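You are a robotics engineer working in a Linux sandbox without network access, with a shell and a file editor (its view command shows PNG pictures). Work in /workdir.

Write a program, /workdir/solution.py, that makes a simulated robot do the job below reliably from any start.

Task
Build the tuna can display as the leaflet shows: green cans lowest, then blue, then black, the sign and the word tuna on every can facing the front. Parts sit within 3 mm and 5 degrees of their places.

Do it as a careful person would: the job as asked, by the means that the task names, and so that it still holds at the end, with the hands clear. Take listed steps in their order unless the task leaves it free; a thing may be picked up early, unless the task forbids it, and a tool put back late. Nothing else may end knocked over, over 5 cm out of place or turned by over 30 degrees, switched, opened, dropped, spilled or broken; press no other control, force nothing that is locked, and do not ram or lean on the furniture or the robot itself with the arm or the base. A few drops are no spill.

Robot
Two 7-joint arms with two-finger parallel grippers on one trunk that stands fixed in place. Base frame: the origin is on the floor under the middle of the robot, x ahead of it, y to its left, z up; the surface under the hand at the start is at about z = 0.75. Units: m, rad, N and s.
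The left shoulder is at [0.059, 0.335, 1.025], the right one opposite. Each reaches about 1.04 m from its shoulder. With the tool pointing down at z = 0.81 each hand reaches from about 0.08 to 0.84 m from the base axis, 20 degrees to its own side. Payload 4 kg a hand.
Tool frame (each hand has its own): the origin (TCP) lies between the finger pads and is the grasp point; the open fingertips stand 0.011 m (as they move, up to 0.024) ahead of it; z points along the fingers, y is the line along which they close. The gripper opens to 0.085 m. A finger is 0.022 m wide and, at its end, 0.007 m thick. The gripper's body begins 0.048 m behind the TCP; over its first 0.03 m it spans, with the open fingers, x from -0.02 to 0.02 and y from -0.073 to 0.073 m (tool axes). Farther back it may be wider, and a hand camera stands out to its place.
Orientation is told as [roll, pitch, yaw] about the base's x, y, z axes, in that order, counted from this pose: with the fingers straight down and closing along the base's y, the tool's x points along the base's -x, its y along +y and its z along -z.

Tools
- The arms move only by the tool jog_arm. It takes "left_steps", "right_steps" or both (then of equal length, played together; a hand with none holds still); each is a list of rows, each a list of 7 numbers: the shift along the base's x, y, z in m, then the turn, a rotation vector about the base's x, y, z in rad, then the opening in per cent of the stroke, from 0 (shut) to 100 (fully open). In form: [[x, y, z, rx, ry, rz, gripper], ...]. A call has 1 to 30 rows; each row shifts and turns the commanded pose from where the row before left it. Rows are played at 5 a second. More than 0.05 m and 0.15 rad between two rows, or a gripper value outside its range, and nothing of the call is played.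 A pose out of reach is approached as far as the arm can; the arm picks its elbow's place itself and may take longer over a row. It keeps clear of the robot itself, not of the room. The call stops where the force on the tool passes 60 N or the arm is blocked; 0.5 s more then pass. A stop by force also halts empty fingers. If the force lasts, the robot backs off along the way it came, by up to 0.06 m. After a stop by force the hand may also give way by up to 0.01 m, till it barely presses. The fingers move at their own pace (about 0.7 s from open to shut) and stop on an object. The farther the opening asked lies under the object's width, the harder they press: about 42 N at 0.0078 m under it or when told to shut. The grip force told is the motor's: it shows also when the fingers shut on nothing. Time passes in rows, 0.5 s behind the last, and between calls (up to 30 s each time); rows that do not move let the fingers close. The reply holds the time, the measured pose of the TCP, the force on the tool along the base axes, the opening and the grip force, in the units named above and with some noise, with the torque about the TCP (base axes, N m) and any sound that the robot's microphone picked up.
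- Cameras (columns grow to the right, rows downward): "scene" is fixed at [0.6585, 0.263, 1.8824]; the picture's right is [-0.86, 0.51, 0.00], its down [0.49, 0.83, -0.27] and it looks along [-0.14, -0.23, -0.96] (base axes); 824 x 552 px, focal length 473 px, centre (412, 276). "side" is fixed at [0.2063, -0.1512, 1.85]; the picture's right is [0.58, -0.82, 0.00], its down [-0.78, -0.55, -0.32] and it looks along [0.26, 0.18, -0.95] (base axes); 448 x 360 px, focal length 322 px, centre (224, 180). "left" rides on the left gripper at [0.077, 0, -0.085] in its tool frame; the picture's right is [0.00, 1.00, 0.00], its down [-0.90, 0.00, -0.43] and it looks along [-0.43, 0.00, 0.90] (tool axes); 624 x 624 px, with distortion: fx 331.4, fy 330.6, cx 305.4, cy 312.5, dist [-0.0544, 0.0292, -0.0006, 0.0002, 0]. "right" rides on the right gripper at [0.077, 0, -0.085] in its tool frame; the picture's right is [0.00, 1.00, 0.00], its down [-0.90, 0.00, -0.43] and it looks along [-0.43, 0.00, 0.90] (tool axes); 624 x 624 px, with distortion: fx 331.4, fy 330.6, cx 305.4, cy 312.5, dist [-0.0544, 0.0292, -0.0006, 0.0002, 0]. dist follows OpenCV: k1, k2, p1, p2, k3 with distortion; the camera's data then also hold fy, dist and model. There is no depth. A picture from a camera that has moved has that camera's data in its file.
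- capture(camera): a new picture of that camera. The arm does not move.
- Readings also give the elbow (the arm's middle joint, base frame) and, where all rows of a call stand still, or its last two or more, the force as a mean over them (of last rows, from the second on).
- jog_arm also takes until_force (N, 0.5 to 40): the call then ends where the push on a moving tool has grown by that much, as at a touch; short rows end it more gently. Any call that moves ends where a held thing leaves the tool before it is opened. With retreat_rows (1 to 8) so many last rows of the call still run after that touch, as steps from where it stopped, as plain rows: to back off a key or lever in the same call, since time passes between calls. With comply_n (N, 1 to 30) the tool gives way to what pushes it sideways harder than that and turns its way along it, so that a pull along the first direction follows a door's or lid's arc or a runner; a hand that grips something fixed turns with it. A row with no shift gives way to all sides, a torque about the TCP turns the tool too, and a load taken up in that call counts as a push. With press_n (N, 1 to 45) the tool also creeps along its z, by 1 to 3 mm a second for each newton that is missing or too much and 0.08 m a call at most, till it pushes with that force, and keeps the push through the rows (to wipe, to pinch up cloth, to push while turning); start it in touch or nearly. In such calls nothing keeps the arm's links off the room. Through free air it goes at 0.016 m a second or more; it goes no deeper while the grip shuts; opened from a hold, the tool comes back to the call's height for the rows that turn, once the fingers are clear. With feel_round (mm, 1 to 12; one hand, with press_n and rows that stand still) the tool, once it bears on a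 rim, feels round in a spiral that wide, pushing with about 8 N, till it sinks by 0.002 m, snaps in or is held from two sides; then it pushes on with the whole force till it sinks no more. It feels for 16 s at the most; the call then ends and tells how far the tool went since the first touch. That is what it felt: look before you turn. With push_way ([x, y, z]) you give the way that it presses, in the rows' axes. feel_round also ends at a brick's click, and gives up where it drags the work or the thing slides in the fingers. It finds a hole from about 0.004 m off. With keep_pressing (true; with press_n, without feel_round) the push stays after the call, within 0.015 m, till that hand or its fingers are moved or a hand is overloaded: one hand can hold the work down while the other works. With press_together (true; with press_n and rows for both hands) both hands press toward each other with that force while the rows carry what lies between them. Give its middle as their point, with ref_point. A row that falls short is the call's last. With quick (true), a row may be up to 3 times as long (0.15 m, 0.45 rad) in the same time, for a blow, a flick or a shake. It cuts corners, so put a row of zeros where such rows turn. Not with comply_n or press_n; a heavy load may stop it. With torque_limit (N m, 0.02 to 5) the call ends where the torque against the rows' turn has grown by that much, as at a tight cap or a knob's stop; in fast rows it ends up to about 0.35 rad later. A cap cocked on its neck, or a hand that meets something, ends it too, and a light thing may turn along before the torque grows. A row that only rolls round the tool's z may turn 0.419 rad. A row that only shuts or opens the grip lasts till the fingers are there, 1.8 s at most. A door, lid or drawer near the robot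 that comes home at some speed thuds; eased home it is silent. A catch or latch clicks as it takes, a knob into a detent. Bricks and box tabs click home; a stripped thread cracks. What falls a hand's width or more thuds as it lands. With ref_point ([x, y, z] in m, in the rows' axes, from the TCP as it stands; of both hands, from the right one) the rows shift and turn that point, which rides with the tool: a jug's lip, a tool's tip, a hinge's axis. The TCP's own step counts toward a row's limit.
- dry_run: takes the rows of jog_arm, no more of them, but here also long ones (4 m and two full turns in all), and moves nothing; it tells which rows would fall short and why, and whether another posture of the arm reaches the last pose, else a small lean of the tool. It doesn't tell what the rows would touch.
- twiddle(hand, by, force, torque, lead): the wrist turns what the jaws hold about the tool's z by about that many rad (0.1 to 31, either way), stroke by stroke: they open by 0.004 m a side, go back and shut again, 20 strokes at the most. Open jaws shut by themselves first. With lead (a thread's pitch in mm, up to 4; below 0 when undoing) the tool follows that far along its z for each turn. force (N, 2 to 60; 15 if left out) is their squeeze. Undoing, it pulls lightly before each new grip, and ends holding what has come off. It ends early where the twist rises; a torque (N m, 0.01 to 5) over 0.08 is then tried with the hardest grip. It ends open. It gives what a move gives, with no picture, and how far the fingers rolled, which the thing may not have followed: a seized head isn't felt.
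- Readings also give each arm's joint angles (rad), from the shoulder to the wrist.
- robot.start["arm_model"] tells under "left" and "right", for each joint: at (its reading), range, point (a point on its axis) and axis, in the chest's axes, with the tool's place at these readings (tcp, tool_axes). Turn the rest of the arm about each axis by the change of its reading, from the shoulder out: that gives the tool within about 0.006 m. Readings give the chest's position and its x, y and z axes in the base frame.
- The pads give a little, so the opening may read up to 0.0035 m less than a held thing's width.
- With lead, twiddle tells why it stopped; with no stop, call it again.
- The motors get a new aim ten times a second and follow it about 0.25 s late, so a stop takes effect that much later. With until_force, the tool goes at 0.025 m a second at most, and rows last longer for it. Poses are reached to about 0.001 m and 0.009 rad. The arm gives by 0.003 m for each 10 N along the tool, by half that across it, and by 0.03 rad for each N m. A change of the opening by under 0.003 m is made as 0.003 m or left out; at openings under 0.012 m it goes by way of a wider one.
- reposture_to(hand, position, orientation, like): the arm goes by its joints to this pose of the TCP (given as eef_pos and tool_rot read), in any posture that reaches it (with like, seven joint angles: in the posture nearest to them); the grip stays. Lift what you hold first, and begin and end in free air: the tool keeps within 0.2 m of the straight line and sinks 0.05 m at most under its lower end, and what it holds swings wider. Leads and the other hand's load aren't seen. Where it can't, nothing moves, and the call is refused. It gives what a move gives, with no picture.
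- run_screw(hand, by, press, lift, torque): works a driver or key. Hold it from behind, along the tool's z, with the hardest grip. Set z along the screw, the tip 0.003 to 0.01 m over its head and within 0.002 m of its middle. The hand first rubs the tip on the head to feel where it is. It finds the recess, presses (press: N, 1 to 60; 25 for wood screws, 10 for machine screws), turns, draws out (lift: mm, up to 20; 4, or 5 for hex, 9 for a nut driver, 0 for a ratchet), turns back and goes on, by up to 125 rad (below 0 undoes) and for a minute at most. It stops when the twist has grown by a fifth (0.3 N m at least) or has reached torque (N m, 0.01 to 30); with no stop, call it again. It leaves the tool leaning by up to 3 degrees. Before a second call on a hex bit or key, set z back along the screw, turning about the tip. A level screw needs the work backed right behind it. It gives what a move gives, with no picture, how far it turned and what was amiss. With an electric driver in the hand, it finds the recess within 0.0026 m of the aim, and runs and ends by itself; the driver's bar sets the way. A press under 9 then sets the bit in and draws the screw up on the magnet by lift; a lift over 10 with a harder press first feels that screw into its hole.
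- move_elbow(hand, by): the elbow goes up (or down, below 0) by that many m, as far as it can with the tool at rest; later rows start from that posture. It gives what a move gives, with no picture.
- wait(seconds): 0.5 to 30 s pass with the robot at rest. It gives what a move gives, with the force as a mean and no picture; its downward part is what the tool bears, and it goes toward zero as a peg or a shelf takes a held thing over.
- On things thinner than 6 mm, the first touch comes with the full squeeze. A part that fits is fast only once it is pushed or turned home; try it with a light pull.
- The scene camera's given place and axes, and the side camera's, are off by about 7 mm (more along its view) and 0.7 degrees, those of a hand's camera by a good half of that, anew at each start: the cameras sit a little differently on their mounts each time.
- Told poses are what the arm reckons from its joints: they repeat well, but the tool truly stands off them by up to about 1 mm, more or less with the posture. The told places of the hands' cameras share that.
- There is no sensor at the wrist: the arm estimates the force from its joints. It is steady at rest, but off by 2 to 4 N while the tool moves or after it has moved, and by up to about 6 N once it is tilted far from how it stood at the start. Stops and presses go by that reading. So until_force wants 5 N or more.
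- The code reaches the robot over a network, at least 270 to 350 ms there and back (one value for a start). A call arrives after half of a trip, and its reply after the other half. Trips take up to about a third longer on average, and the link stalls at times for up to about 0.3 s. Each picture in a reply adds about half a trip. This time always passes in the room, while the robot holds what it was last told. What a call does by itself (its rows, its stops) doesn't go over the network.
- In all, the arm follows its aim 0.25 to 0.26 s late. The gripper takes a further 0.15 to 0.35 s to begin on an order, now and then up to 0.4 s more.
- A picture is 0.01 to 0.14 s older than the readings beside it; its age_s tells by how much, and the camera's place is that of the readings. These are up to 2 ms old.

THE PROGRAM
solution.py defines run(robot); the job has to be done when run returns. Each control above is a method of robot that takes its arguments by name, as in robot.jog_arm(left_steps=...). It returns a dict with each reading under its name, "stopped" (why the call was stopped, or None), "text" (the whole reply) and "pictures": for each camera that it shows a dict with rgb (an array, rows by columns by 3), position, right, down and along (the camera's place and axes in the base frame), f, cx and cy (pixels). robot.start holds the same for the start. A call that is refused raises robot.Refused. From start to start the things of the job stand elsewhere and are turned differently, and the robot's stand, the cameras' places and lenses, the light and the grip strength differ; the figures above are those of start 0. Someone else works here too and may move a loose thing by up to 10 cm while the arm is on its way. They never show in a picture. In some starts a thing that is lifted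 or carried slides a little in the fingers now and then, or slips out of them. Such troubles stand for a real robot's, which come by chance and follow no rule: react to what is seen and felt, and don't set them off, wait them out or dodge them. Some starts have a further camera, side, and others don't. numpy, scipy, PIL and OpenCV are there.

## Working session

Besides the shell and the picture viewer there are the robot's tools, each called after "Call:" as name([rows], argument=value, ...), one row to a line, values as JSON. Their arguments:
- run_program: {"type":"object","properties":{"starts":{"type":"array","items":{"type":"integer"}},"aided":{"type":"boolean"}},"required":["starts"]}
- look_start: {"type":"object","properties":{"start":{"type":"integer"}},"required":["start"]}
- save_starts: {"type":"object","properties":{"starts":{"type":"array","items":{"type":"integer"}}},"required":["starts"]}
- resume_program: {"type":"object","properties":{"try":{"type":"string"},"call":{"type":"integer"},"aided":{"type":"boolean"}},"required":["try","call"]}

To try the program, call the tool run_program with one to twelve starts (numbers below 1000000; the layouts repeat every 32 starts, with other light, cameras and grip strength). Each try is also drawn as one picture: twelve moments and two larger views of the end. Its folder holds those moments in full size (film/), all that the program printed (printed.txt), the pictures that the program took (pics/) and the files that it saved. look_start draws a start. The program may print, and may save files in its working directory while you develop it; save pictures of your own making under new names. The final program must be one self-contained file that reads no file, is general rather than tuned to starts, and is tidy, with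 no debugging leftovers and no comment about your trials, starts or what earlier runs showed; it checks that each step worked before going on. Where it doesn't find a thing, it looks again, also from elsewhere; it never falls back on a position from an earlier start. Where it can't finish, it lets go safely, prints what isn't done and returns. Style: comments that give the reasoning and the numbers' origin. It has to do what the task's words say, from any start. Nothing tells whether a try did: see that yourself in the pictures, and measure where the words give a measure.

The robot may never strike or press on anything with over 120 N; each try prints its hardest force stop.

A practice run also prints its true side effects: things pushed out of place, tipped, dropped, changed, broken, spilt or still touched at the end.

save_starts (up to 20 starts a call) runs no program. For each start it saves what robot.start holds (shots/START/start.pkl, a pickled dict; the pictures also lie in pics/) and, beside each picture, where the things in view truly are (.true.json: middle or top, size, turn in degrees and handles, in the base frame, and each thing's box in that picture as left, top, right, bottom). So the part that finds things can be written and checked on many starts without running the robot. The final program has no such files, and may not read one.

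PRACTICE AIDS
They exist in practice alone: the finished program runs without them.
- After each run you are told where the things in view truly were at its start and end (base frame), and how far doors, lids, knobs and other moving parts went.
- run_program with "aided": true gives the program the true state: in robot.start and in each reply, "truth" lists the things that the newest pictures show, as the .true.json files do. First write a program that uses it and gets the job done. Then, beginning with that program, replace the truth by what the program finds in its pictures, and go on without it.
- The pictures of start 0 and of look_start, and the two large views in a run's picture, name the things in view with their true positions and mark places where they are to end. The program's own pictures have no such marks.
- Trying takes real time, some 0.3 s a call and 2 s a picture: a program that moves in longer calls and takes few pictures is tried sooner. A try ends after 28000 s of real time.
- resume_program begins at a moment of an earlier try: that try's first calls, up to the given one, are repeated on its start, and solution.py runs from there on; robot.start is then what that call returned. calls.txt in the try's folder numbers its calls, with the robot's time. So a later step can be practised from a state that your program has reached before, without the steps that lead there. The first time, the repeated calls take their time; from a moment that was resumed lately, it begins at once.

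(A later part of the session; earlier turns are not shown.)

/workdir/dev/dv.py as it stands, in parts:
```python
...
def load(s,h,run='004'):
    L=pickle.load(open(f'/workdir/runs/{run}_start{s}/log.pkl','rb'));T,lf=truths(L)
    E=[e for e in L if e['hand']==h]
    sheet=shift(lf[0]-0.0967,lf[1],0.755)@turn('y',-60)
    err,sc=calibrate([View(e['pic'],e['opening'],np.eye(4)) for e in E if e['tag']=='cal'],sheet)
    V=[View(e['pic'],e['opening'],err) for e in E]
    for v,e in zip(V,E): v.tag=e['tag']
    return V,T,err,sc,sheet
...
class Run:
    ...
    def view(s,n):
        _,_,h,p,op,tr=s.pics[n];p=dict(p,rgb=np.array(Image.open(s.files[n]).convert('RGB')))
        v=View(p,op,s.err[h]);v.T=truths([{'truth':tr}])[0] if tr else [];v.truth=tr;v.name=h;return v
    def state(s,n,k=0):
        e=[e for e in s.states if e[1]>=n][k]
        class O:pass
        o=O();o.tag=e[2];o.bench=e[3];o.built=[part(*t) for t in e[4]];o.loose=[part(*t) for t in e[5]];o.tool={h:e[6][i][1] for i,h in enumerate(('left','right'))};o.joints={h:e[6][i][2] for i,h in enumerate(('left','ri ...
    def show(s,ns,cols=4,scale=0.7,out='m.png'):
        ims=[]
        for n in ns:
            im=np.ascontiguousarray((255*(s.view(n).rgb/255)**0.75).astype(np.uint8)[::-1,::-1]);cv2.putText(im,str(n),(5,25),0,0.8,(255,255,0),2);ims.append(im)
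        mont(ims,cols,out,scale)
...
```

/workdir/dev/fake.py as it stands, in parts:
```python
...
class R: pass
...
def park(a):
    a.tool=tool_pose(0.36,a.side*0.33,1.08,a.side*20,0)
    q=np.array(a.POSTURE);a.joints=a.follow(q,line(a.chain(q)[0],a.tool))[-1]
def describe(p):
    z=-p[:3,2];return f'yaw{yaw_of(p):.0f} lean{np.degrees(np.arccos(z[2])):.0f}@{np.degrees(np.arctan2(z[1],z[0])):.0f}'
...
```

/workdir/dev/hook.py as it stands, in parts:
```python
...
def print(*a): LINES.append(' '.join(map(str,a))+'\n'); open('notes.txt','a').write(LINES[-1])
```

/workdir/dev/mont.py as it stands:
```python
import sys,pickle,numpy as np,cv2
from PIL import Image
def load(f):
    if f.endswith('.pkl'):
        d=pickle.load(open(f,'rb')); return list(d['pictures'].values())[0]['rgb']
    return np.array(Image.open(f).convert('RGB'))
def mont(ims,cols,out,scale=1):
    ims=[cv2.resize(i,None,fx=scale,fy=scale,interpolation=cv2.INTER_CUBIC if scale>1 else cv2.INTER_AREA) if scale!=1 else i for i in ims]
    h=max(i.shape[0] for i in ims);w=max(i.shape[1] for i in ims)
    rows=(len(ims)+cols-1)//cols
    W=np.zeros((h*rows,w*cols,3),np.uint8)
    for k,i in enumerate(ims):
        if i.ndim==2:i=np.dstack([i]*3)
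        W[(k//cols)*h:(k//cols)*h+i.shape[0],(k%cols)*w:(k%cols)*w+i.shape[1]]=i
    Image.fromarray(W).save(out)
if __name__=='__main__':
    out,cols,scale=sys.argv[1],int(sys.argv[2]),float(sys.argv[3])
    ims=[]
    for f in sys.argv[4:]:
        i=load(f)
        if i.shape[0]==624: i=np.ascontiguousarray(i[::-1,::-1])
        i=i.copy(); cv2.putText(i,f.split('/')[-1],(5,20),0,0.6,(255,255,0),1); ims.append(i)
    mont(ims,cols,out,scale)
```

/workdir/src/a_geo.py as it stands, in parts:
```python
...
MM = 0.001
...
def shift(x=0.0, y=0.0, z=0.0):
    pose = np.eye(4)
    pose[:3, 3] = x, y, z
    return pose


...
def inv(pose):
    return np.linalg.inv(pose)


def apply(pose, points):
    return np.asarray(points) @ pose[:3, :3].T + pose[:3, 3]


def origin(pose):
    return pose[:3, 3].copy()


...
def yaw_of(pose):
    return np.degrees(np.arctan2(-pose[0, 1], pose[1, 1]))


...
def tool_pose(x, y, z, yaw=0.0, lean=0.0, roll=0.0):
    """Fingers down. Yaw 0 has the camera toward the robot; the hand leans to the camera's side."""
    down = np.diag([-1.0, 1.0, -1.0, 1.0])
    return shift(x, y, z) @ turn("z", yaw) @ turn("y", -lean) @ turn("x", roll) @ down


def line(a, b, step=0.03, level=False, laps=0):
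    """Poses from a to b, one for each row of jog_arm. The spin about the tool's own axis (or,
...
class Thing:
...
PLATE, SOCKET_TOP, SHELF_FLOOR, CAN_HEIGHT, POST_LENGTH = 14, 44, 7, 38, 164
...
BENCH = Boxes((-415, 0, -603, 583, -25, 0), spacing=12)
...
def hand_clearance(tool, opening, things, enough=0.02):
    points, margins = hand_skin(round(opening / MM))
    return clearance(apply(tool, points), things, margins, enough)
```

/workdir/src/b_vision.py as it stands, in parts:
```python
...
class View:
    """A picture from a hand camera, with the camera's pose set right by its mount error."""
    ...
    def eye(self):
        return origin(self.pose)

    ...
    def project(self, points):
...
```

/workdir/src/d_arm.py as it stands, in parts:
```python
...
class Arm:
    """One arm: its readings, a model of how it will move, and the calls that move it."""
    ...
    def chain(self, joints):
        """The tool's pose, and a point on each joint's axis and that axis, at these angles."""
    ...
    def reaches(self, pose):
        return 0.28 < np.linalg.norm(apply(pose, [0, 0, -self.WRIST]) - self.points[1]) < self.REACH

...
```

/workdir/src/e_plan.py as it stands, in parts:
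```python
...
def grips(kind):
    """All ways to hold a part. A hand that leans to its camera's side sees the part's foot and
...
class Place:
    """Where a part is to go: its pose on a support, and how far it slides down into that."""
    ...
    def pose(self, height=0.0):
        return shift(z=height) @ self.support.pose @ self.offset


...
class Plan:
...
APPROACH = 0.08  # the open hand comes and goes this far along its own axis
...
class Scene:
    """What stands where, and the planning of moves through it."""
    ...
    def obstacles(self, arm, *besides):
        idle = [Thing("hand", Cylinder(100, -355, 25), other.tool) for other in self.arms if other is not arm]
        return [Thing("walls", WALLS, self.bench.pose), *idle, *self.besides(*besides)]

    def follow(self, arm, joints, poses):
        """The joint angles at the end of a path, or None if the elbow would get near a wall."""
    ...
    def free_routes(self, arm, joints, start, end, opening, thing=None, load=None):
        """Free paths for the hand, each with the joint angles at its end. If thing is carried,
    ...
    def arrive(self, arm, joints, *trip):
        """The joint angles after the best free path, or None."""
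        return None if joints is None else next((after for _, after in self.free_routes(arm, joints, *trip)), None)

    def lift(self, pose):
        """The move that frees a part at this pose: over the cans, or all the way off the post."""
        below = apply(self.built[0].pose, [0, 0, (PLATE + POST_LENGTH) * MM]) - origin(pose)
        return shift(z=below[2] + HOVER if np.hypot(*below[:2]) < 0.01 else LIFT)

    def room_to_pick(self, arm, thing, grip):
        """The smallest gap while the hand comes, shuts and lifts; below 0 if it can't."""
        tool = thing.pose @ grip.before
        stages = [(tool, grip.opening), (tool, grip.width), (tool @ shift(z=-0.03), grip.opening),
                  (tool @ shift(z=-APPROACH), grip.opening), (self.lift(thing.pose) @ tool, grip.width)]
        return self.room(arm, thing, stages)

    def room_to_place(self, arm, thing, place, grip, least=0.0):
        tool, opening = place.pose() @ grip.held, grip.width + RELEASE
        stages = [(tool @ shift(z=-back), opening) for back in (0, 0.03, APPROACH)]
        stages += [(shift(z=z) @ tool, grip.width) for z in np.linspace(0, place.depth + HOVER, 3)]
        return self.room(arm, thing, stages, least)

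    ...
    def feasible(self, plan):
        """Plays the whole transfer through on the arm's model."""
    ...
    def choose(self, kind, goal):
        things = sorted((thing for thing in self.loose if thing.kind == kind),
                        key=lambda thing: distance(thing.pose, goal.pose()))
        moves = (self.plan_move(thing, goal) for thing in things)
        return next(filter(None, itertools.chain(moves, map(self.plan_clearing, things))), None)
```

View /workdir/dev/m.png

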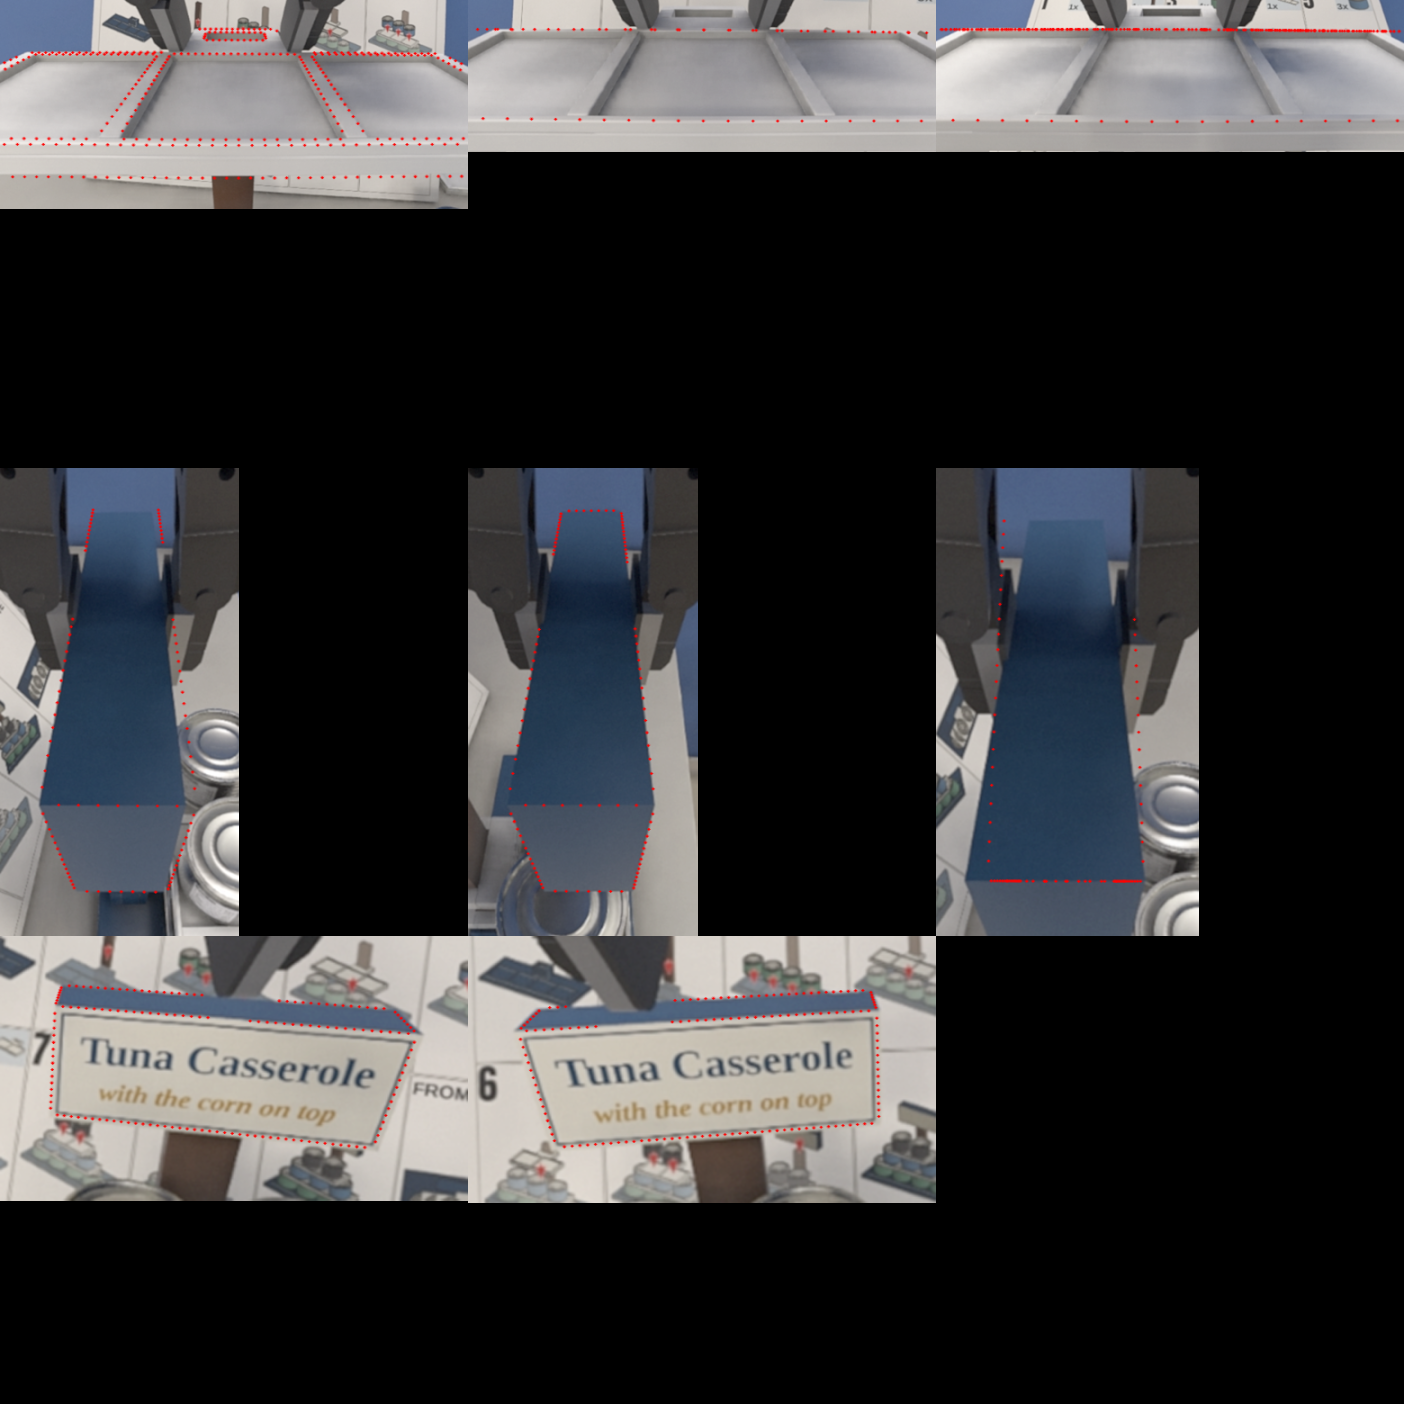

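```bash
cd /workdir && grep -v EXTRA runs/013_start39/notes.txt | sed -n 6,28p | cut -c1-170; grep -c "" runs/013_start11/notes.txt; grep -v EXTRA runs/013_start11/notes.txt | awk '/PLAN long/{c++} c>=1&&c<=3' | cut -c1-170 | head -30; grep -h "joints differ\|SHORT\|STOP" runs/013*/notes.txt | cut -c1-170 | head -30
```

```text
92/92 t159 survey post err[-1.1 -0.8 -0.3] 0.0d blue can err[0.1 -1.0 -0.2] 0.0d short shelf err[-0.1 -1.3 0.1] -0.0d blue can err[0.2 -1.1 -0.2] 0.0d black can err[-0.8 
92/92 t159 bench 0.84 bench@[708.9 -51.2 737.5] -0.0d
94/92 t180 PLAN post right base -0.00 56.00
104/104 t201 pick 0.95 post err[-0.1 -1.5 -0.5] 0.2d
105/104 t203 gripped 30.00 [1.1 -0.2 0.2]
111/111 t215 held 0.98 post err[0.6 -1.8 -0.8] -0.3d tilt1 [0.2 -0.2 -0.4][-0.1 -0.5 0.0]
111/111 t215 support 0.92 base err[1.2 -1.3 -0.7] -0.5d [1.1 0.4 -0.1][0.1 -0.2 -0.0]
111/111 t215 miss [-0.6 -1.1 21.7][-0.5 -0.4 0.2]
114/114 t220 held 0.96 post err[0.6 -1.3 -0.6] -0.3d [0.1 -0.3 -0.4][-0.1 -0.3 0.0]
114/114 t220 support 0.91 base err[1.6 -1.1 -1.2] -0.5d [0.3 0.2 -0.7][0.1 -0.1 0.0]
114/114 t220 miss [-0.1 0.2 0.5][-0.0 -0.1 0.2]
117/114 t227 down False [-0.1 1.9 2.7] [-0.6 0.4 1.3]
119/119 t228 held 0.97 post err[1.1 -1.1 -0.4] 0.4d [0.0 -0.3 0.1][-0.1 -0.3 0.0]
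119/119 t228 seat [-0.6 0.4 0.7][0.1 -0.1 -0.1]
121/119 t233 no route right True [360.0 -330.0 1080.0][31.3 177.3 0.0]
   STOP 123 stopped in row 20 (right hand): the arm was blocked; the commanded pose is now the measured one stopped in row 20 [0.7, 0.8, 1.2] -0.96
The right arm was stopped in row 20 (right hand): the arm was blocked; the commanded pose is now the measured one.
123/119 t243 no route right True [360.0 -330.0 1080.0][31.3 177.3 0.0]
   REFUSED reposture 0 [-1.168  0.623 -1.918  1.752 -2.557 -1.618 -0.716]
137/137 t278 support 0.88 base err[1.1 -2.1 -1.4] -0.6d [-0.5 -1.1 -0.8][-0.0 -0.2 -0.1]
137/137 t278 review 0.97 post err[2.4 -2.0 -1.7] 0.4d [1.5 0.3 -0.4][-0.0 0.1 0.0]
139/137 t285 PLAN green can left base 60.00 18.00
149/149 t304 pick 0.76 green can err[0.0 -0.5 0.3] -0.0d
412
253/251 t484 PLAN long shelf left post -0.00 35.00
263/263 t500 pick 0.72 long shelf err[-0.9 -0.8 -0.6] 0.1d
264/263 t504 gripped 46.00 [2.3 -1.0 3.0]
269/269 t513 held 0.67 long shelf err[-1.1 -0.7 -0.6] 0.2d tilt1 [0.1 -0.4 -1.5][-0.2 0.2 -0.1]
273/273 t518 held 0.70 long shelf err[2.0 0.7 -2.1] 0.5d tilt1 [2.7 0.7 -1.7][0.1 -0.7 0.4]
   SLID long shelf [ 2.7  0.7 -1.7] 0.8
277/277 t522 held 0.70 long shelf err[2.2 0.3 -1.7] 0.6d [0.1 0.7 -0.2][0.0 -0.0 0.1]
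279/277 t525 post 0.94 post err[-1.0 -0.8 -0.4] 0.1d [0.1 0.8 0.5][-0.1 -0.0 0.0]
279/277 t525 miss [-86.2 -8.2 -19.5][0.1 -0.4 0.5]
282/282 t532 held 0.60 long shelf err[-22.6 2.9 10.4] 0.7d tilt1 [-27.9 0.2 1.3][-0.1 20.2 0.1]
   SLID long shelf [-27.9   0.2   1.3] 20.2
282/282 t532 miss [62.2 8.1 41.9][-0.5 19.9 0.6]
285/285 t540 held 0.85 long shelf err[-26.2 3.4 2.5] -0.5d tilt19 [-1.0 -0.2 -0.6][-0.1 0.7 -0.3]
285/285 t540 miss [-1.1 -1.0 -0.1][0.1 0.9 -0.6]
288/288 t544 held 0.80 long shelf err[-26.2 2.3 1.9] 0.6d tilt20 [-1.2 -0.1 -0.5][-0.0 0.7 -0.2]
288/288 t544 miss [-0.0 -0.3 -0.2][0.1 0.1 0.5]
289 stop stopped in row 6  [-2.7, 2.2, 0.3] 0.368
289/288 t547 down True [-2.7 2.2 0.3] [-0.9 0.1 4.2]
291/291 t548 held 0.83 long shelf err[-25.8 3.0 2.1] 0.2d tilt20 [-1.1 -0.1 -0.7][0.0 0.7 -0.1]
291/291 t548 seat [-0.6 1.2 124.0][0.0 -0.0 0.0]
   RETRY long shelf
294/294 t552 held 0.89 long shelf err[-26.6 2.9 1.7] -0.1d tilt20 [-1.1 -0.2 -0.5][-0.2 0.7 -0.3]
No free way for the long shelf.
319/319 t590 survey long shelf err[-2.2 -2.3 0.5] 0.3d
321/319 t598 PLAN long shelf left post -0.00 35.00
331/331 t614 pick 0.75 long shelf err[-0.2 -0.7 -0.6] -0.8d
332/331 t617 gripped 46.00 [1.4 -1.2 2.5]
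337/337 t626 held 0.65 long shelf err[0.9 0.2 -2.1] -0.4d tilt1 [1.1 -0.2 -1.2][-0.1 -0.4 -0.2]
341/341 t631 held 0.69 long shelf err[-0.3 0.2 -1.0] 0.3d tilt1 [-0.5 -0.1 -0.3][0.3 0.1 0.5]
345/345 t636 held 0.74 long shelf err[-0.9 0.2 -0.8] 0.3d tilt1 [0.1 -0.1 -0.4][0.3 0.1 0.4]
78/74 t156 joints differ [0.10 0.27 0.15 2.03 -0.00 0.50 3.01] [-0.16 0.28 -0.17 2.02 0.21 0.51 2.81]
86/84 t164 joints differ [-0.29 0.60 -0.00 1.25 0.01 1.21 3.00] [-0.46 0.62 -0.31 1.24 0.21 1.22 2.85]
149/142 t331 joints differ [0.79 0.34 0.13 2.11 0.99 0.53 1.37] [0.45 0.36 -0.31 2.10 1.16 0.67 1.22]
244/240 t504 joints differ [-1.02 -0.00 -0.99 1.75 -0.00 1.39 2.82] [-1.42 0.05 -1.44 1.74 0.05 1.39 2.77]
503/497 t1020 joints differ [1.10 0.40 0.53 2.15 0.85 0.36 1.47] [0.82 0.37 0.17 2.15 1.08 0.48 1.25]
557/551 t1112 joints differ [0.70 0.33 0.01 2.10 0.99 0.58 1.37] [0.33 0.36 -0.46 2.10 1.17 0.73 1.22]
   STOP 273 stopped in row 5 (left hand): the held thing left the tool; the commanded pose is now the measured one stopped in row 5  [0.4, -0.2, -2.3] 1.634
335/331 t660 joints differ [-0.56 0.97 -0.67 1.15 0.60 0.99 3.06] [-0.70 1.13 -1.12 1.16 1.04 1.18 2.85]
   STOP 621 stopped in row 9 (right hand): the held thing left the tool; the commanded pose is now the measured one stopped in row 9  [-0.4, -1.8, 0.7] 1.208
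   STOP 237 stopped in row 7 (left hand): the held thing left the tool; the commanded pose is now the measured one stopped in row 7  [-0.2, 0.2, -0.6] 1.393
   STOP 360 stopped in row 4 (right hand): the held thing left the tool; the commanded pose is now the measured one stopped in row 4  [1.3, 0.0, 1.5] 0.719
124/120 t242 joints differ [-1.42 0.12 -1.54 1.74 -3.01 -1.40 -0.18] [-1.32 0.38 -1.74 1.75 -2.77 -1.47 -0.52]
   STOP 123 stopped in row 20 (right hand): the arm was blocked; the commanded pose is now the measured one stopped in row 20 [0.7, 0.8, 1.2] -0.96
   SHORT [ 0.49   0.817 -0.056  0.901 -0.162  1.255 -2.136]
   SHORT [ 0.476  0.817 -0.089  0.913 -0.14   1.239 -2.149]
   SHORT [ 0.49   0.759 -0.091  1.025 -0.15   1.192 -2.162]
```

```bash
cd /workdir && grep -v EXTRA runs/013_start11/notes.txt | grep -B6 -A2 "fingers met" | cut -c1-170 | head -40; grep -c "fingers met" runs/013_start11/notes.txt
```

```text
362/362 t665 held 0.82 long shelf err[-35.4 4.0 1.6] -0.2d tilt20 [-0.1 -0.1 0.2][-0.3 -0.3 -0.1]
No free way for the long shelf.
387/387 t702 survey long shelf err[-1.0 0.0 0.4] -0.8d
389/387 t711 PLAN long shelf left post -0.00 35.00
397 stop stopped in row 9  [-0.1, -1.9, 3.1] 0.607
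398 stop stopped in row 2  [0.5, -1.6, 4.9] 0.607
The fingers met something beside the long shelf.
419/419 t752 survey long shelf err[-0.9 -0.1 0.5] 0.3d
421/419 t760 PLAN long shelf left post -0.00 35.00
--
668/668 t1174 held 0.70 long shelf err[-0.9 -0.7 -1.0] 0.1d tilt19 [0.1 -0.2 0.3][0.0 -0.0 0.1]
No free way for the long shelf.
693/693 t1212 survey long shelf err[-0.4 0.7 -0.1] -0.5d
695/693 t1221 PLAN long shelf left post -0.00 35.00
703 stop stopped in row 9  [3.7, -0.5, 6.0] 1.384
704 stop stopped in row 2  [3.9, -1.3, 5.1] 1.379
The fingers met something beside the long shelf.
725/725 t1262 survey long shelf err[-1.2 0.5 0.1] 0.2d
728/725 t1272 PLAN long shelf left post -0.00 35.00
736 stop stopped in row 9  [4.2, -0.3, 5.8] 1.391
737 stop stopped in row 2  [3.8, -1.0, 5.9] 1.391
The fingers met something beside the long shelf.
759/759 t1316 survey long shelf err[-0.9 0.4 0.1] 0.1d
762/759 t1326 PLAN long shelf left post -0.00 35.00
770 stop stopped in row 9  [2.3, 0.2, 5.4] 1.325
771 stop stopped in row 2  [2.5, -0.5, 5.2] 1.328
The fingers met something beside the long shelf.
792/792 t1368 survey long shelf err[-1.5 0.9 0.1] 0.0d
794/792 t1377 PLAN long shelf left post -0.00 35.00
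802 stop stopped in row 8  [4.0, -1.2, 5.4] 1.335
803 stop stopped in row 2  [2.8, -1.4, 6.5] 1.339
The fingers met something beside the long shelf.
824/824 t1418 survey long shelf err[-1.0 0.4 -0.0] 0.1d
826/824 t1427 PLAN long shelf left post -0.00 35.00
834 stop stopped in row 8  [2.9, -1.4, 4.5] 1.36
835 stop stopped in row 2  [2.6, -0.7, 3.1] 1.36
The fingers met something beside the long shelf.
856/856 t1468 survey long shelf err[-0.9 0.3 0.1] -0.4d
858/856 t1476 PLAN long shelf left post -0.00 35.00
866 stop stopped in row 9  [2.5, -2.7, 4.8] 1.367
7
```

```bash
cd /workdir/dev && cat > replay.py <<'E'
from fake import *
def scene_at(R,n,k=0):
    st=R.state(n,k);r=R_();r.start=pickle.load(open('/workdir/shots/0/start.pkl','rb'))
    arms=[Arm(r,'left'),Arm(r,'right')]
    S=Scene(arms,Thing('bench',BENCH,st.bench));S.built,S.loose=st.built,st.loose
    for a in arms: a.tool,a.joints=st.tool[a.name],st.joints[a.name]
    return S
class R_: pass
E
python3 - <<'E'
from replay import *
import fake
for name,n in(('013_start39',121),):
    Rn=Run(name);S=scene_at(Rn,n);a=S.arms[1]
    print(a.joints,origin(a.tool),describe(a.tool),a.low,a.high)
    un=tool_pose(*origin(a.home),yaw_of(a.tool))
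    p,j=next(S.free_routes(a,a.joints,a.tool,un,0.038))
    Q=a.follow(a.joints,p)
    for i,(P,q) in enumerate(zip(p,Q)): print(i+1,origin(P),describe(P),q,a.chain(q)[1][3])
    st=Rn.state(123);print(st.joints['right'],origin(st.tool['right']),describe(st.tool['right']),a.chain(st.joints['right'])[1][3])
E
sed -n 120,132p ../runs/013_start39/calls.txt
```

```text
[ 0.19  0.93 -1.    2.08 -1.05 -1.35 -2.32] [ 0.56 -0.03  0.9 ] yaw4 lean56@-176 [-2.85 -2.   -2.85  0.23 -2.85 -1.84 -2.85] [2.85 2.   2.85 2.33 2.85 1.84 2.85]
1 [ 0.56 -0.03  0.93] yaw4 lean56@-176 [ 0.17  0.86 -1.05  2.06 -1.12 -1.32 -2.25] [ 0.37 -0.29  1.3 ]
2 [ 0.56 -0.03  0.96] yaw4 lean56@-176 [ 0.14  0.79 -1.09  2.04 -1.18 -1.29 -2.18] [ 0.35 -0.3   1.32]
3 [ 0.56 -0.03  0.99] yaw4 lean56@-176 [ 0.11  0.73 -1.13  2.01 -1.25 -1.26 -2.11] [ 0.34 -0.31  1.34]
4 [ 0.56 -0.03  1.02] yaw4 lean56@-176 [ 0.07  0.68 -1.17  1.97 -1.33 -1.23 -2.03] [ 0.32 -0.32  1.36]
5 [ 0.56 -0.03  1.05] yaw4 lean56@-176 [ 0.04  0.63 -1.21  1.92 -1.4  -1.22 -1.94] [ 0.3  -0.33  1.37]
6 [ 0.56 -0.03  1.08] yaw4 lean56@-176 [ 0.01  0.58 -1.25  1.87 -1.47 -1.2  -1.86] [ 0.29 -0.34  1.38]
7 [ 0.56 -0.06  1.08] yaw4 lean56@-176 [-0.1   0.54 -1.29  1.94 -1.46 -1.14 -1.86] [ 0.27 -0.36  1.39]
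8 [ 0.56 -0.09  1.08] yaw4 lean56@-176 [-0.23  0.51 -1.33  1.99 -1.46 -1.08 -1.85] [ 0.25 -0.39  1.4 ]
9 [ 0.56 -0.12  1.08] yaw4 lean56@-176 [-0.37  0.48 -1.38  2.04 -1.45 -1.01 -1.84] [ 0.23 -0.41  1.4 ]
10 [ 0.56 -0.15  1.08] yaw4 lean56@-176 [-0.51  0.45 -1.44  2.09 -1.44 -0.93 -1.82] [ 0.21 -0.43  1.41]
11 [ 0.56 -0.18  1.08] yaw4 lean56@-176 [-0.67  0.44 -1.5   2.13 -1.42 -0.86 -1.8 ] [ 0.19 -0.45  1.41]
12 [ 0.56 -0.21  1.08] yaw4 lean56@-176 [-0.83  0.44 -1.57  2.16 -1.4  -0.79 -1.76] [ 0.17 -0.47  1.41]
13 [ 0.56 -0.24  1.08] yaw4 lean56@-176 [-0.98  0.46 -1.64  2.18 -1.38 -0.73 -1.72] [ 0.15 -0.49  1.41]
14 [ 0.56 -0.27  1.08] yaw4 lean56@-176 [-1.11  0.49 -1.69  2.2  -1.36 -0.69 -1.65] [ 0.13 -0.51  1.4 ]
15 [ 0.56 -0.3   1.08] yaw4 lean56@-176 [-1.23  0.53 -1.73  2.21 -1.36 -0.65 -1.58] [ 0.12 -0.53  1.39]
16 [ 0.56 -0.33  1.08] yaw4 lean56@-176 [-1.33  0.58 -1.75  2.21 -1.37 -0.61 -1.49] [ 0.1  -0.55  1.38]
17 [ 0.53 -0.33  1.08] yaw4 lean48@-176 [-1.46  0.5  -1.85  2.14 -1.86 -0.59 -1.08] [ 0.07 -0.53  1.4 ]
18 [ 0.5  -0.33  1.08] yaw4 lean40@-176 [-1.45  0.54 -1.94  2.06 -2.09 -0.8  -0.88] [ 0.07 -0.54  1.39]
19 [ 0.48 -0.33  1.08] yaw4 lean32@-176 [-1.42  0.56 -1.98  1.98 -2.25 -0.99 -0.77] [ 0.08 -0.55  1.38]
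20 [ 0.45 -0.33  1.08] yaw4 lean24@-176 [-1.38  0.56 -1.98  1.91 -2.37 -1.16 -0.7 ] [ 0.09 -0.55  1.38]
21 [ 0.42 -0.33  1.08] yaw4 lean16@-176 [-1.34  0.55 -1.96  1.84 -2.47 -1.31 -0.65] [ 0.1  -0.54  1.39]
22 [ 0.39 -0.33  1.08] yaw4 lean8@-176 [-1.28  0.54 -1.91  1.79 -2.55 -1.44 -0.62] [ 0.11 -0.54  1.39]
23 [ 0.36 -0.33  1.08] yaw4 lean0@13 [-1.22  0.53 -1.85  1.75 -2.63 -1.56 -0.6 ] [ 0.12 -0.53  1.39]
24 [ 0.36 -0.33  1.08] yaw4 lean0@-180 [-1.22  0.53 -1.85  1.75 -2.63 -1.56 -0.6 ] [ 0.12 -0.53  1.39]
25 [ 0.36 -0.33  1.08] yaw4 lean0@-180 [-1.22  0.53 -1.85  1.75 -2.63 -1.56 -0.6 ] [ 0.12 -0.53  1.39]
[-1.35  0.64 -1.99  2.06 -1.96 -0.96 -0.99] [ 0.5  -0.33  1.08] yaw4 lean40@-178 [ 0.1  -0.57  1.37]
120 230.4 s jog_arm
121 232.6 s jog_arm
122 236.8 s dry_run
123 242.6 s jog_arm
124 244.6 s dry_run
125 246.7 s jog_arm
126 248.1 s jog_arm
127 251.8 s reposture_to
128 263.9 s reposture_to
129 268.2 s reposture_to
130 268.7 s dry_run
131 272.7 s jog_arm
132 274.0 s wait
```

```bash
cd /workdir/dev && python3 - <<'E'
from replay import *
ims=[]
for s in (0,9,7,3):
    st=pickle.load(open(f'/workdir/shots/{s}/start.pkl','rb'));r=R_();r.start=st
    for cam in ('scene',):
        v=View(st['pictures'][cam],0.085,np.eye(4));im=np.ascontiguousarray(v.rgb.astype(np.uint8))
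        for h in('left','right'):
            a=Arm(r,h);_,P,A=a.chain(a.joints)
            for p in (P[1],P[3],P[5]):
                u=v.project(p);d=apply(inv(v.pose),p)[2]
                for rad,c in((0.002,(255,0,0)),(0.06,(255,0,0)),(0.085,(0,255,0))): cv2.circle(im,tuple(u.astype(int)),int(rad*v.focal[0]/d),c,1)
        ims.append(im)
mont(ims,2,'m.png',0.9)
Rn=Run('013_start11');Rn.show([n for n in Rn.pics if 390<n<403 or 697<n<706],4,0.55,'m2.png')
for n in (396,702): print([t for t in Rn.view(n).truth if 'shelf' in t['name']],origin(Rn.view(n).tool),describe(Rn.view(n).tool))
E
```

```text
[{'name': 'long shelf', 'centre': [0.694, 0.457, 0.755], 'size': [0.185, 0.094, 0.011], 'yaw': -25.0, 'tilt': 0, 'foot_top_z': [0.75, 0.761]}, {'name': 'short shelf', 'centre': [0.727, -0.291, 0.755], 'size': [0.125, 0.094, 0.011], 'yaw': -87.0, 'tilt': 0, 'foot_top_z': [0.75, 0.761]}] [0.69 0.45 0.81] yaw64 lean35@-116
[{'name': 'long shelf', 'centre': [0.625, 0.311, 0.755], 'size': [0.185, 0.094, 0.011], 'yaw': 19.0, 'tilt': 0, 'foot_top_z': [0.75, 0.761]}, {'name': 'short shelf', 'centre': [0.727, -0.291, 0.755], 'size': [0.125, 0.094, 0.011], 'yaw': -87.0, 'tilt': 0, 'foot_top_z': [0.75, 0.761]}] [0.63 0.3  0.81] yaw109 lean35@-71
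```

View /workdir/dev/m.png

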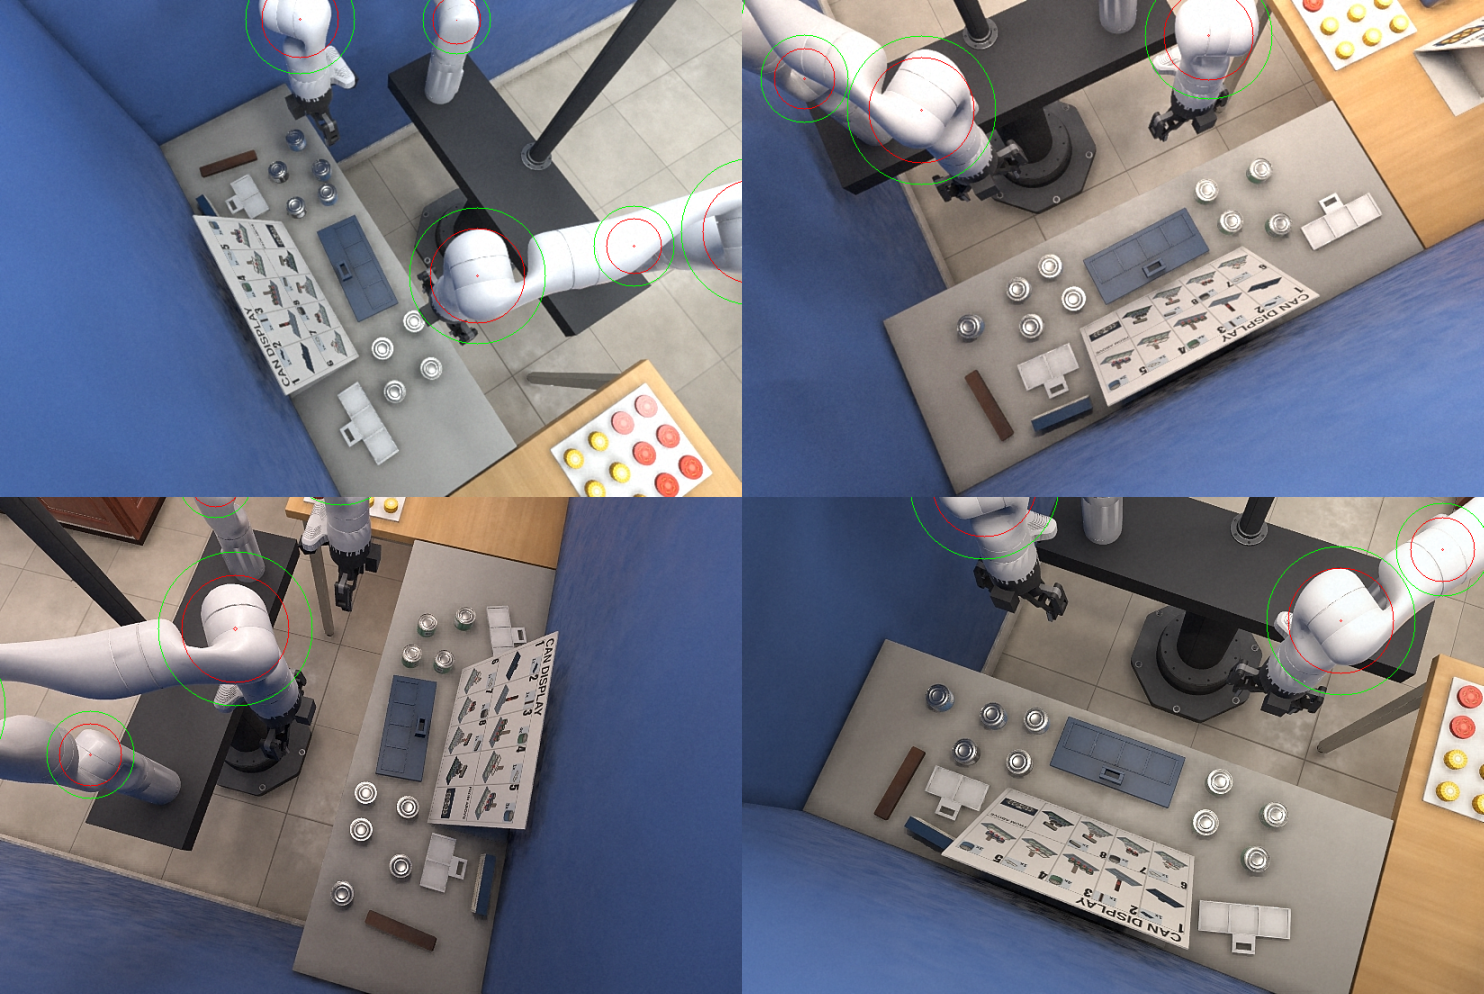

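View /workdir/dev/m2.png

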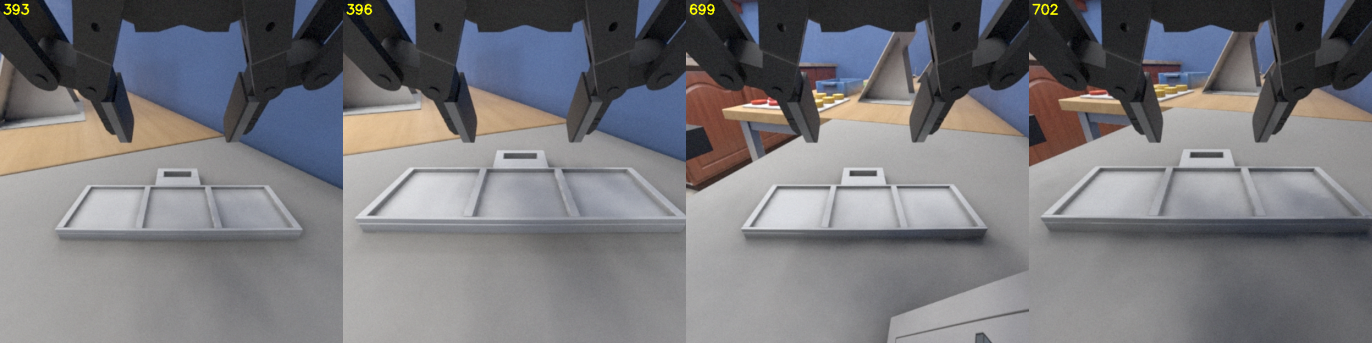

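```bash
cd /workdir/dev && ls ../runs/013_start39 ../runs/013_start39/film | head -30; python3 - <<'E'
from replay import *
ims=[]
for s in range(16):
    st=pickle.load(open(f'/workdir/shots/{s}/start.pkl','rb'));r=R_();r.start=st
    print(s,st['right_elbow'],end=' ')
    for cam in ('scene','side'):
        if cam not in st['pictures']: continue
        v=View(st['pictures'][cam],0.085,np.eye(4));im=np.ascontiguousarray(v.rgb.astype(np.uint8));ok=False
        for h in('left','right'):
            a=Arm(r,h);_,P,A=a.chain(a.joints);p=P[3]
            u=v.project(p);d=apply(inv(v.pose),p)[2]
            if d>0.1 and (u>-10).all() and (u<np.array(im.shape[1::-1])+10).all():
                ok=True
                for rad,c in((0.002,(255,0,0)),(0.06,(255,0,0)),(0.085,(0,255,0))): cv2.circle(im,tuple(u.astype(int)),int(rad*v.focal[0]/d),c,1)
                cv2.line(im,*[tuple(v.project(p+k*A[3]).astype(int)) for k in(-.1,.1)],(255,0,255))
        if ok: ims.append(im)
print(len(ims));mont(ims[:6],3,'m.png',0.7)
E
```

```text
../runs/013_start39:
calls.txt
film
film.png
log.pkl
notes.txt
pics
printed.txt
solution.py

../runs/013_start39/film:
00_0s.png
01_53s.png
02_120s.png
03_294s.png
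04_457s.png
05_705s.png
06_973s.png
07_1205s.png
08_1485s.png
09_2032s.png
10_2499s.png
11_3012s.png
0 [0.2469, -0.434, 1.3881] 1 [0.2898, -0.3091, 1.377] 2 [0.1889, -0.3468, 1.4249] 3 [0.203, -0.525, 1.369] 4 [0.242, -0.4279, 1.3919] 5 [0.182, -0.3722, 1.4249] 6 [0.2649, -0.3901, 1.388] 7 [0.1591, -0.3682, 1.4319] 8 [0.242, -0.4341, 1.39] 9 [0.199, -0.3029, 1.4209] 10 [0.221, -0.207, 1.3939] 11 [0.1861, -0.4131, 1.418] 12 [0.2001, -0.3391, 1.4219] 13 [0.2561, -0.446, 1.3789] 14 [0.1788, -0.3568, 1.428] 15 [0.2803, -0.367, 1.3819] 9
```

View /workdir/dev/m.png

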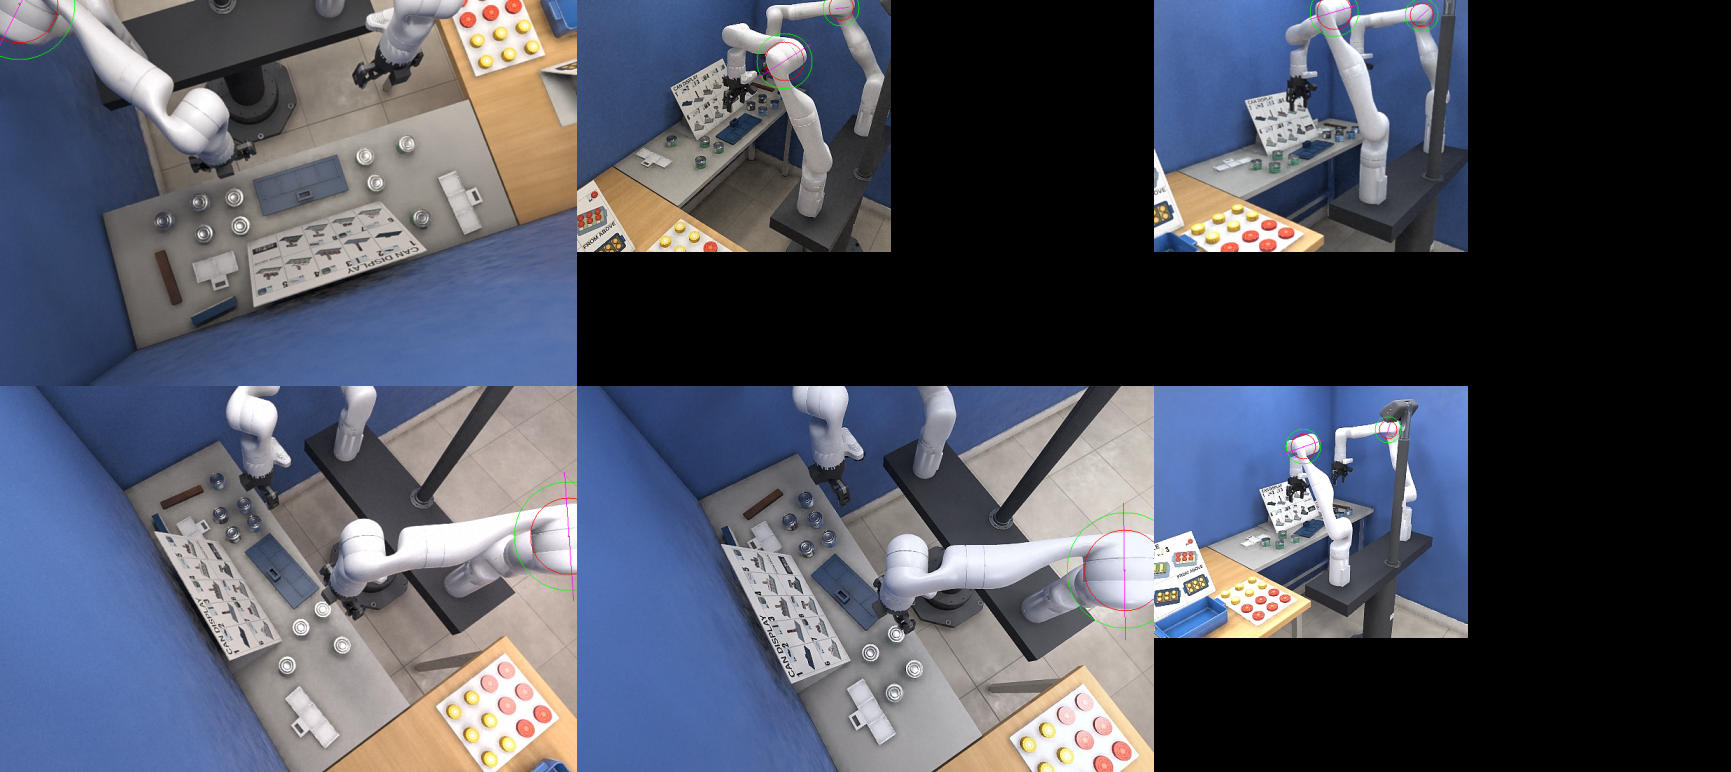

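```bash
cd /workdir/dev && cat > t8.py <<'E'
from replay import *
Rn=Run('013_start36');S=scene_at(Rn,92,1)
for a in S.arms: park(a)
a=S.arms[1];base=S.built[0];t=[t for t in S.loose if t.kind=='post'][0]
print(origin(S.bench.pose),origin(t.pose),t.pose[:3,:3],origin(base.pose),yaw_of(base.pose))
goal=Place(base,shift(z=(PLATE+82)*MM),0.030)
for g in grips('post'):
    h,p=S.room_to_pick(a,t,g),S.room_to_place(a,t,goal,g)
    if h>=0: print(g.width,origin(g.held)*1000,describe(t.pose@g.before),describe(goal.pose()@g.held),round(h*1000),round(p*1000),p>=0 and S.feasible(Plan(a,t,g,goal)),S.arrive(a,a.joints,a.tool,t.pose@g.before@shift(z=-APPROACH),g.opening))
t0=time.time();print(S.choose('post',goal) is not None,time.time()-t0)
E
python3 t8.py
```

```text
[ 0.92 -0.04  0.75] [ 0.66 -0.51  0.76] [[ 0.   -0.13 -0.99]
 [-0.   -0.99  0.13]
 [-1.   -0.   -0.  ]] [ 0.63 -0.05  0.75] 1.8294339332960259
False 35.123244285583496
```

```bash
cd /workdir/dev && cat >> replay.py <<'E'
def why(S,a,t,g):
    tool=t.pose@g.before;out=[]
    for T,op in [(tool,g.opening),(tool@shift(z=-APPROACH),g.opening),(S.lift(t.pose)@tool,g.width)]:
        if not a.reaches(T): out.append('reach')
        for o in S.obstacles(a,t)+[S.bench]:
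            c=hand_clearance(T,op,[o])
            if c<0: out.append(f'{o.kind}{c*1000:.1f}')
    return out
E
cat > t8.py <<'E'
from replay import *
Rn=Run('013_start36');S=scene_at(Rn,92,1)
for a in S.arms: park(a)
a=S.arms[1];base=S.built[0];t=[t for t in S.loose if t.kind=='post'][0]
print(origin(t.pose)*1000,origin(S.bench.pose)*1000)
for g in grips('post'):
    if (t.pose@g.before)[2,2]<-.3: print(g.width,origin(g.held)*1000,describe(t.pose@g.before),why(S,a,t,g))
E
python3 t8.py | head -20
```

```text
[ 662.37 -505.18  755.53] [915.13 -37.88 749.84]
0.03 [-19.43   0.    -1.84] yaw172 lean50@172 ['bench-0.1']
0.03 [-19.43   0.    -1.84] yaw-8 lean50@-8 ['reach', 'walls-64.6', 'bench-0.1', 'reach', 'walls-125.3', 'reach', 'walls-64.6']
0.03 [-20.78   0.    -6.29] yaw172 lean42@172 []
0.03 [-20.78   0.    -6.29] yaw-8 lean42@-8 ['reach', 'walls-31.0', 'reach', 'walls-84.0', 'reach', 'walls-31.1']
0.03 [-21.65   0.   -10.4 ] yaw172 lean34@172 []
0.03 [-21.65   0.   -10.4 ] yaw-8 lean34@-8 ['reach', 'reach', 'walls-36.8', 'reach']
0.03 [-22.01   0.   -14.74] yaw172 lean25@172 []
0.03 [-22.01   0.   -14.74] yaw-8 lean25@-8 ['reach', 'reach', 'reach']
0.03 [-21.16   0.   -21.27] yaw172 lean10@172 []
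0.03 [-21.16   0.   -21.27] yaw-8 lean10@-8 []
0.03 [-19.43   0.    23.16] yaw172 lean50@172 ['blue can-5.0', 'bench-0.1']
0.03 [-19.43   0.    23.16] yaw-8 lean50@-8 ['reach', 'walls-89.4', 'bench-0.1', 'reach', 'walls-150.1', 'reach', 'walls-89.4']
0.03 [-20.78   0.    18.71] yaw172 lean42@172 ['blue can-0.8']
0.03 [-20.78   0.    18.71] yaw-8 lean42@-8 ['reach', 'walls-55.8', 'reach', 'walls-108.8', 'reach', 'walls-55.8']
0.03 [-21.65   0.    14.6 ] yaw172 lean34@172 []
0.03 [-21.65   0.    14.6 ] yaw-8 lean34@-8 ['reach', 'walls-17.3', 'reach', 'walls-61.6', 'reach', 'walls-17.3']
0.03 [-22.01   0.    10.26] yaw172 lean25@172 []
0.03 [-22.01   0.    10.26] yaw-8 lean25@-8 ['reach', 'reach', 'walls-2.2', 'reach']
0.03 [-21.16   0.     3.73] yaw172 lean10@172 []
```

```bash
cd /workdir/dev && cat >> t8.py <<'E'
g=[g for g in grips('post') if (t.pose@g.before)[2,2]<-.3][4]
print('X',S.room_to_pick(a,t,g),hand_clearance(t.pose@g.before,g.width,[S.bench],0),S.bench.pose)
E
python3 t8.py | grep -A4 ^X; python3 -c "
from dv import *
np.set_printoptions(precision=5)
for n in (36,37,39,10,11,12,13,14,15):
    B=Run(f'013_start{n}').states[-1][3];print(n,[round((apply(B,[-.25,y,0])[2]-.75)*1000,1) for y in(-.5,.5)])"
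```

```text
X -1.0 -0.0013561259037366854 [[ 1.   -0.    0.    0.92]
 [ 0.    1.    0.   -0.04]
 [-0.   -0.    1.    0.75]
 [ 0.    0.    0.    1.  ]]
36 [np.float64(1.4), np.float64(-1.3)]
37 [np.float64(0.6), np.float64(-0.6)]
39 [np.float64(-0.5), np.float64(0.6)]
10 [np.float64(-0.6), np.float64(0.5)]
11 [np.float64(-0.6), np.float64(0.8)]
12 [np.float64(-0.9), np.float64(0.9)]
13 [np.float64(0.3), np.float64(0.0)]
14 [np.float64(0.8), np.float64(-0.9)]
15 [np.float64(1.0), np.float64(-1.0)]
```

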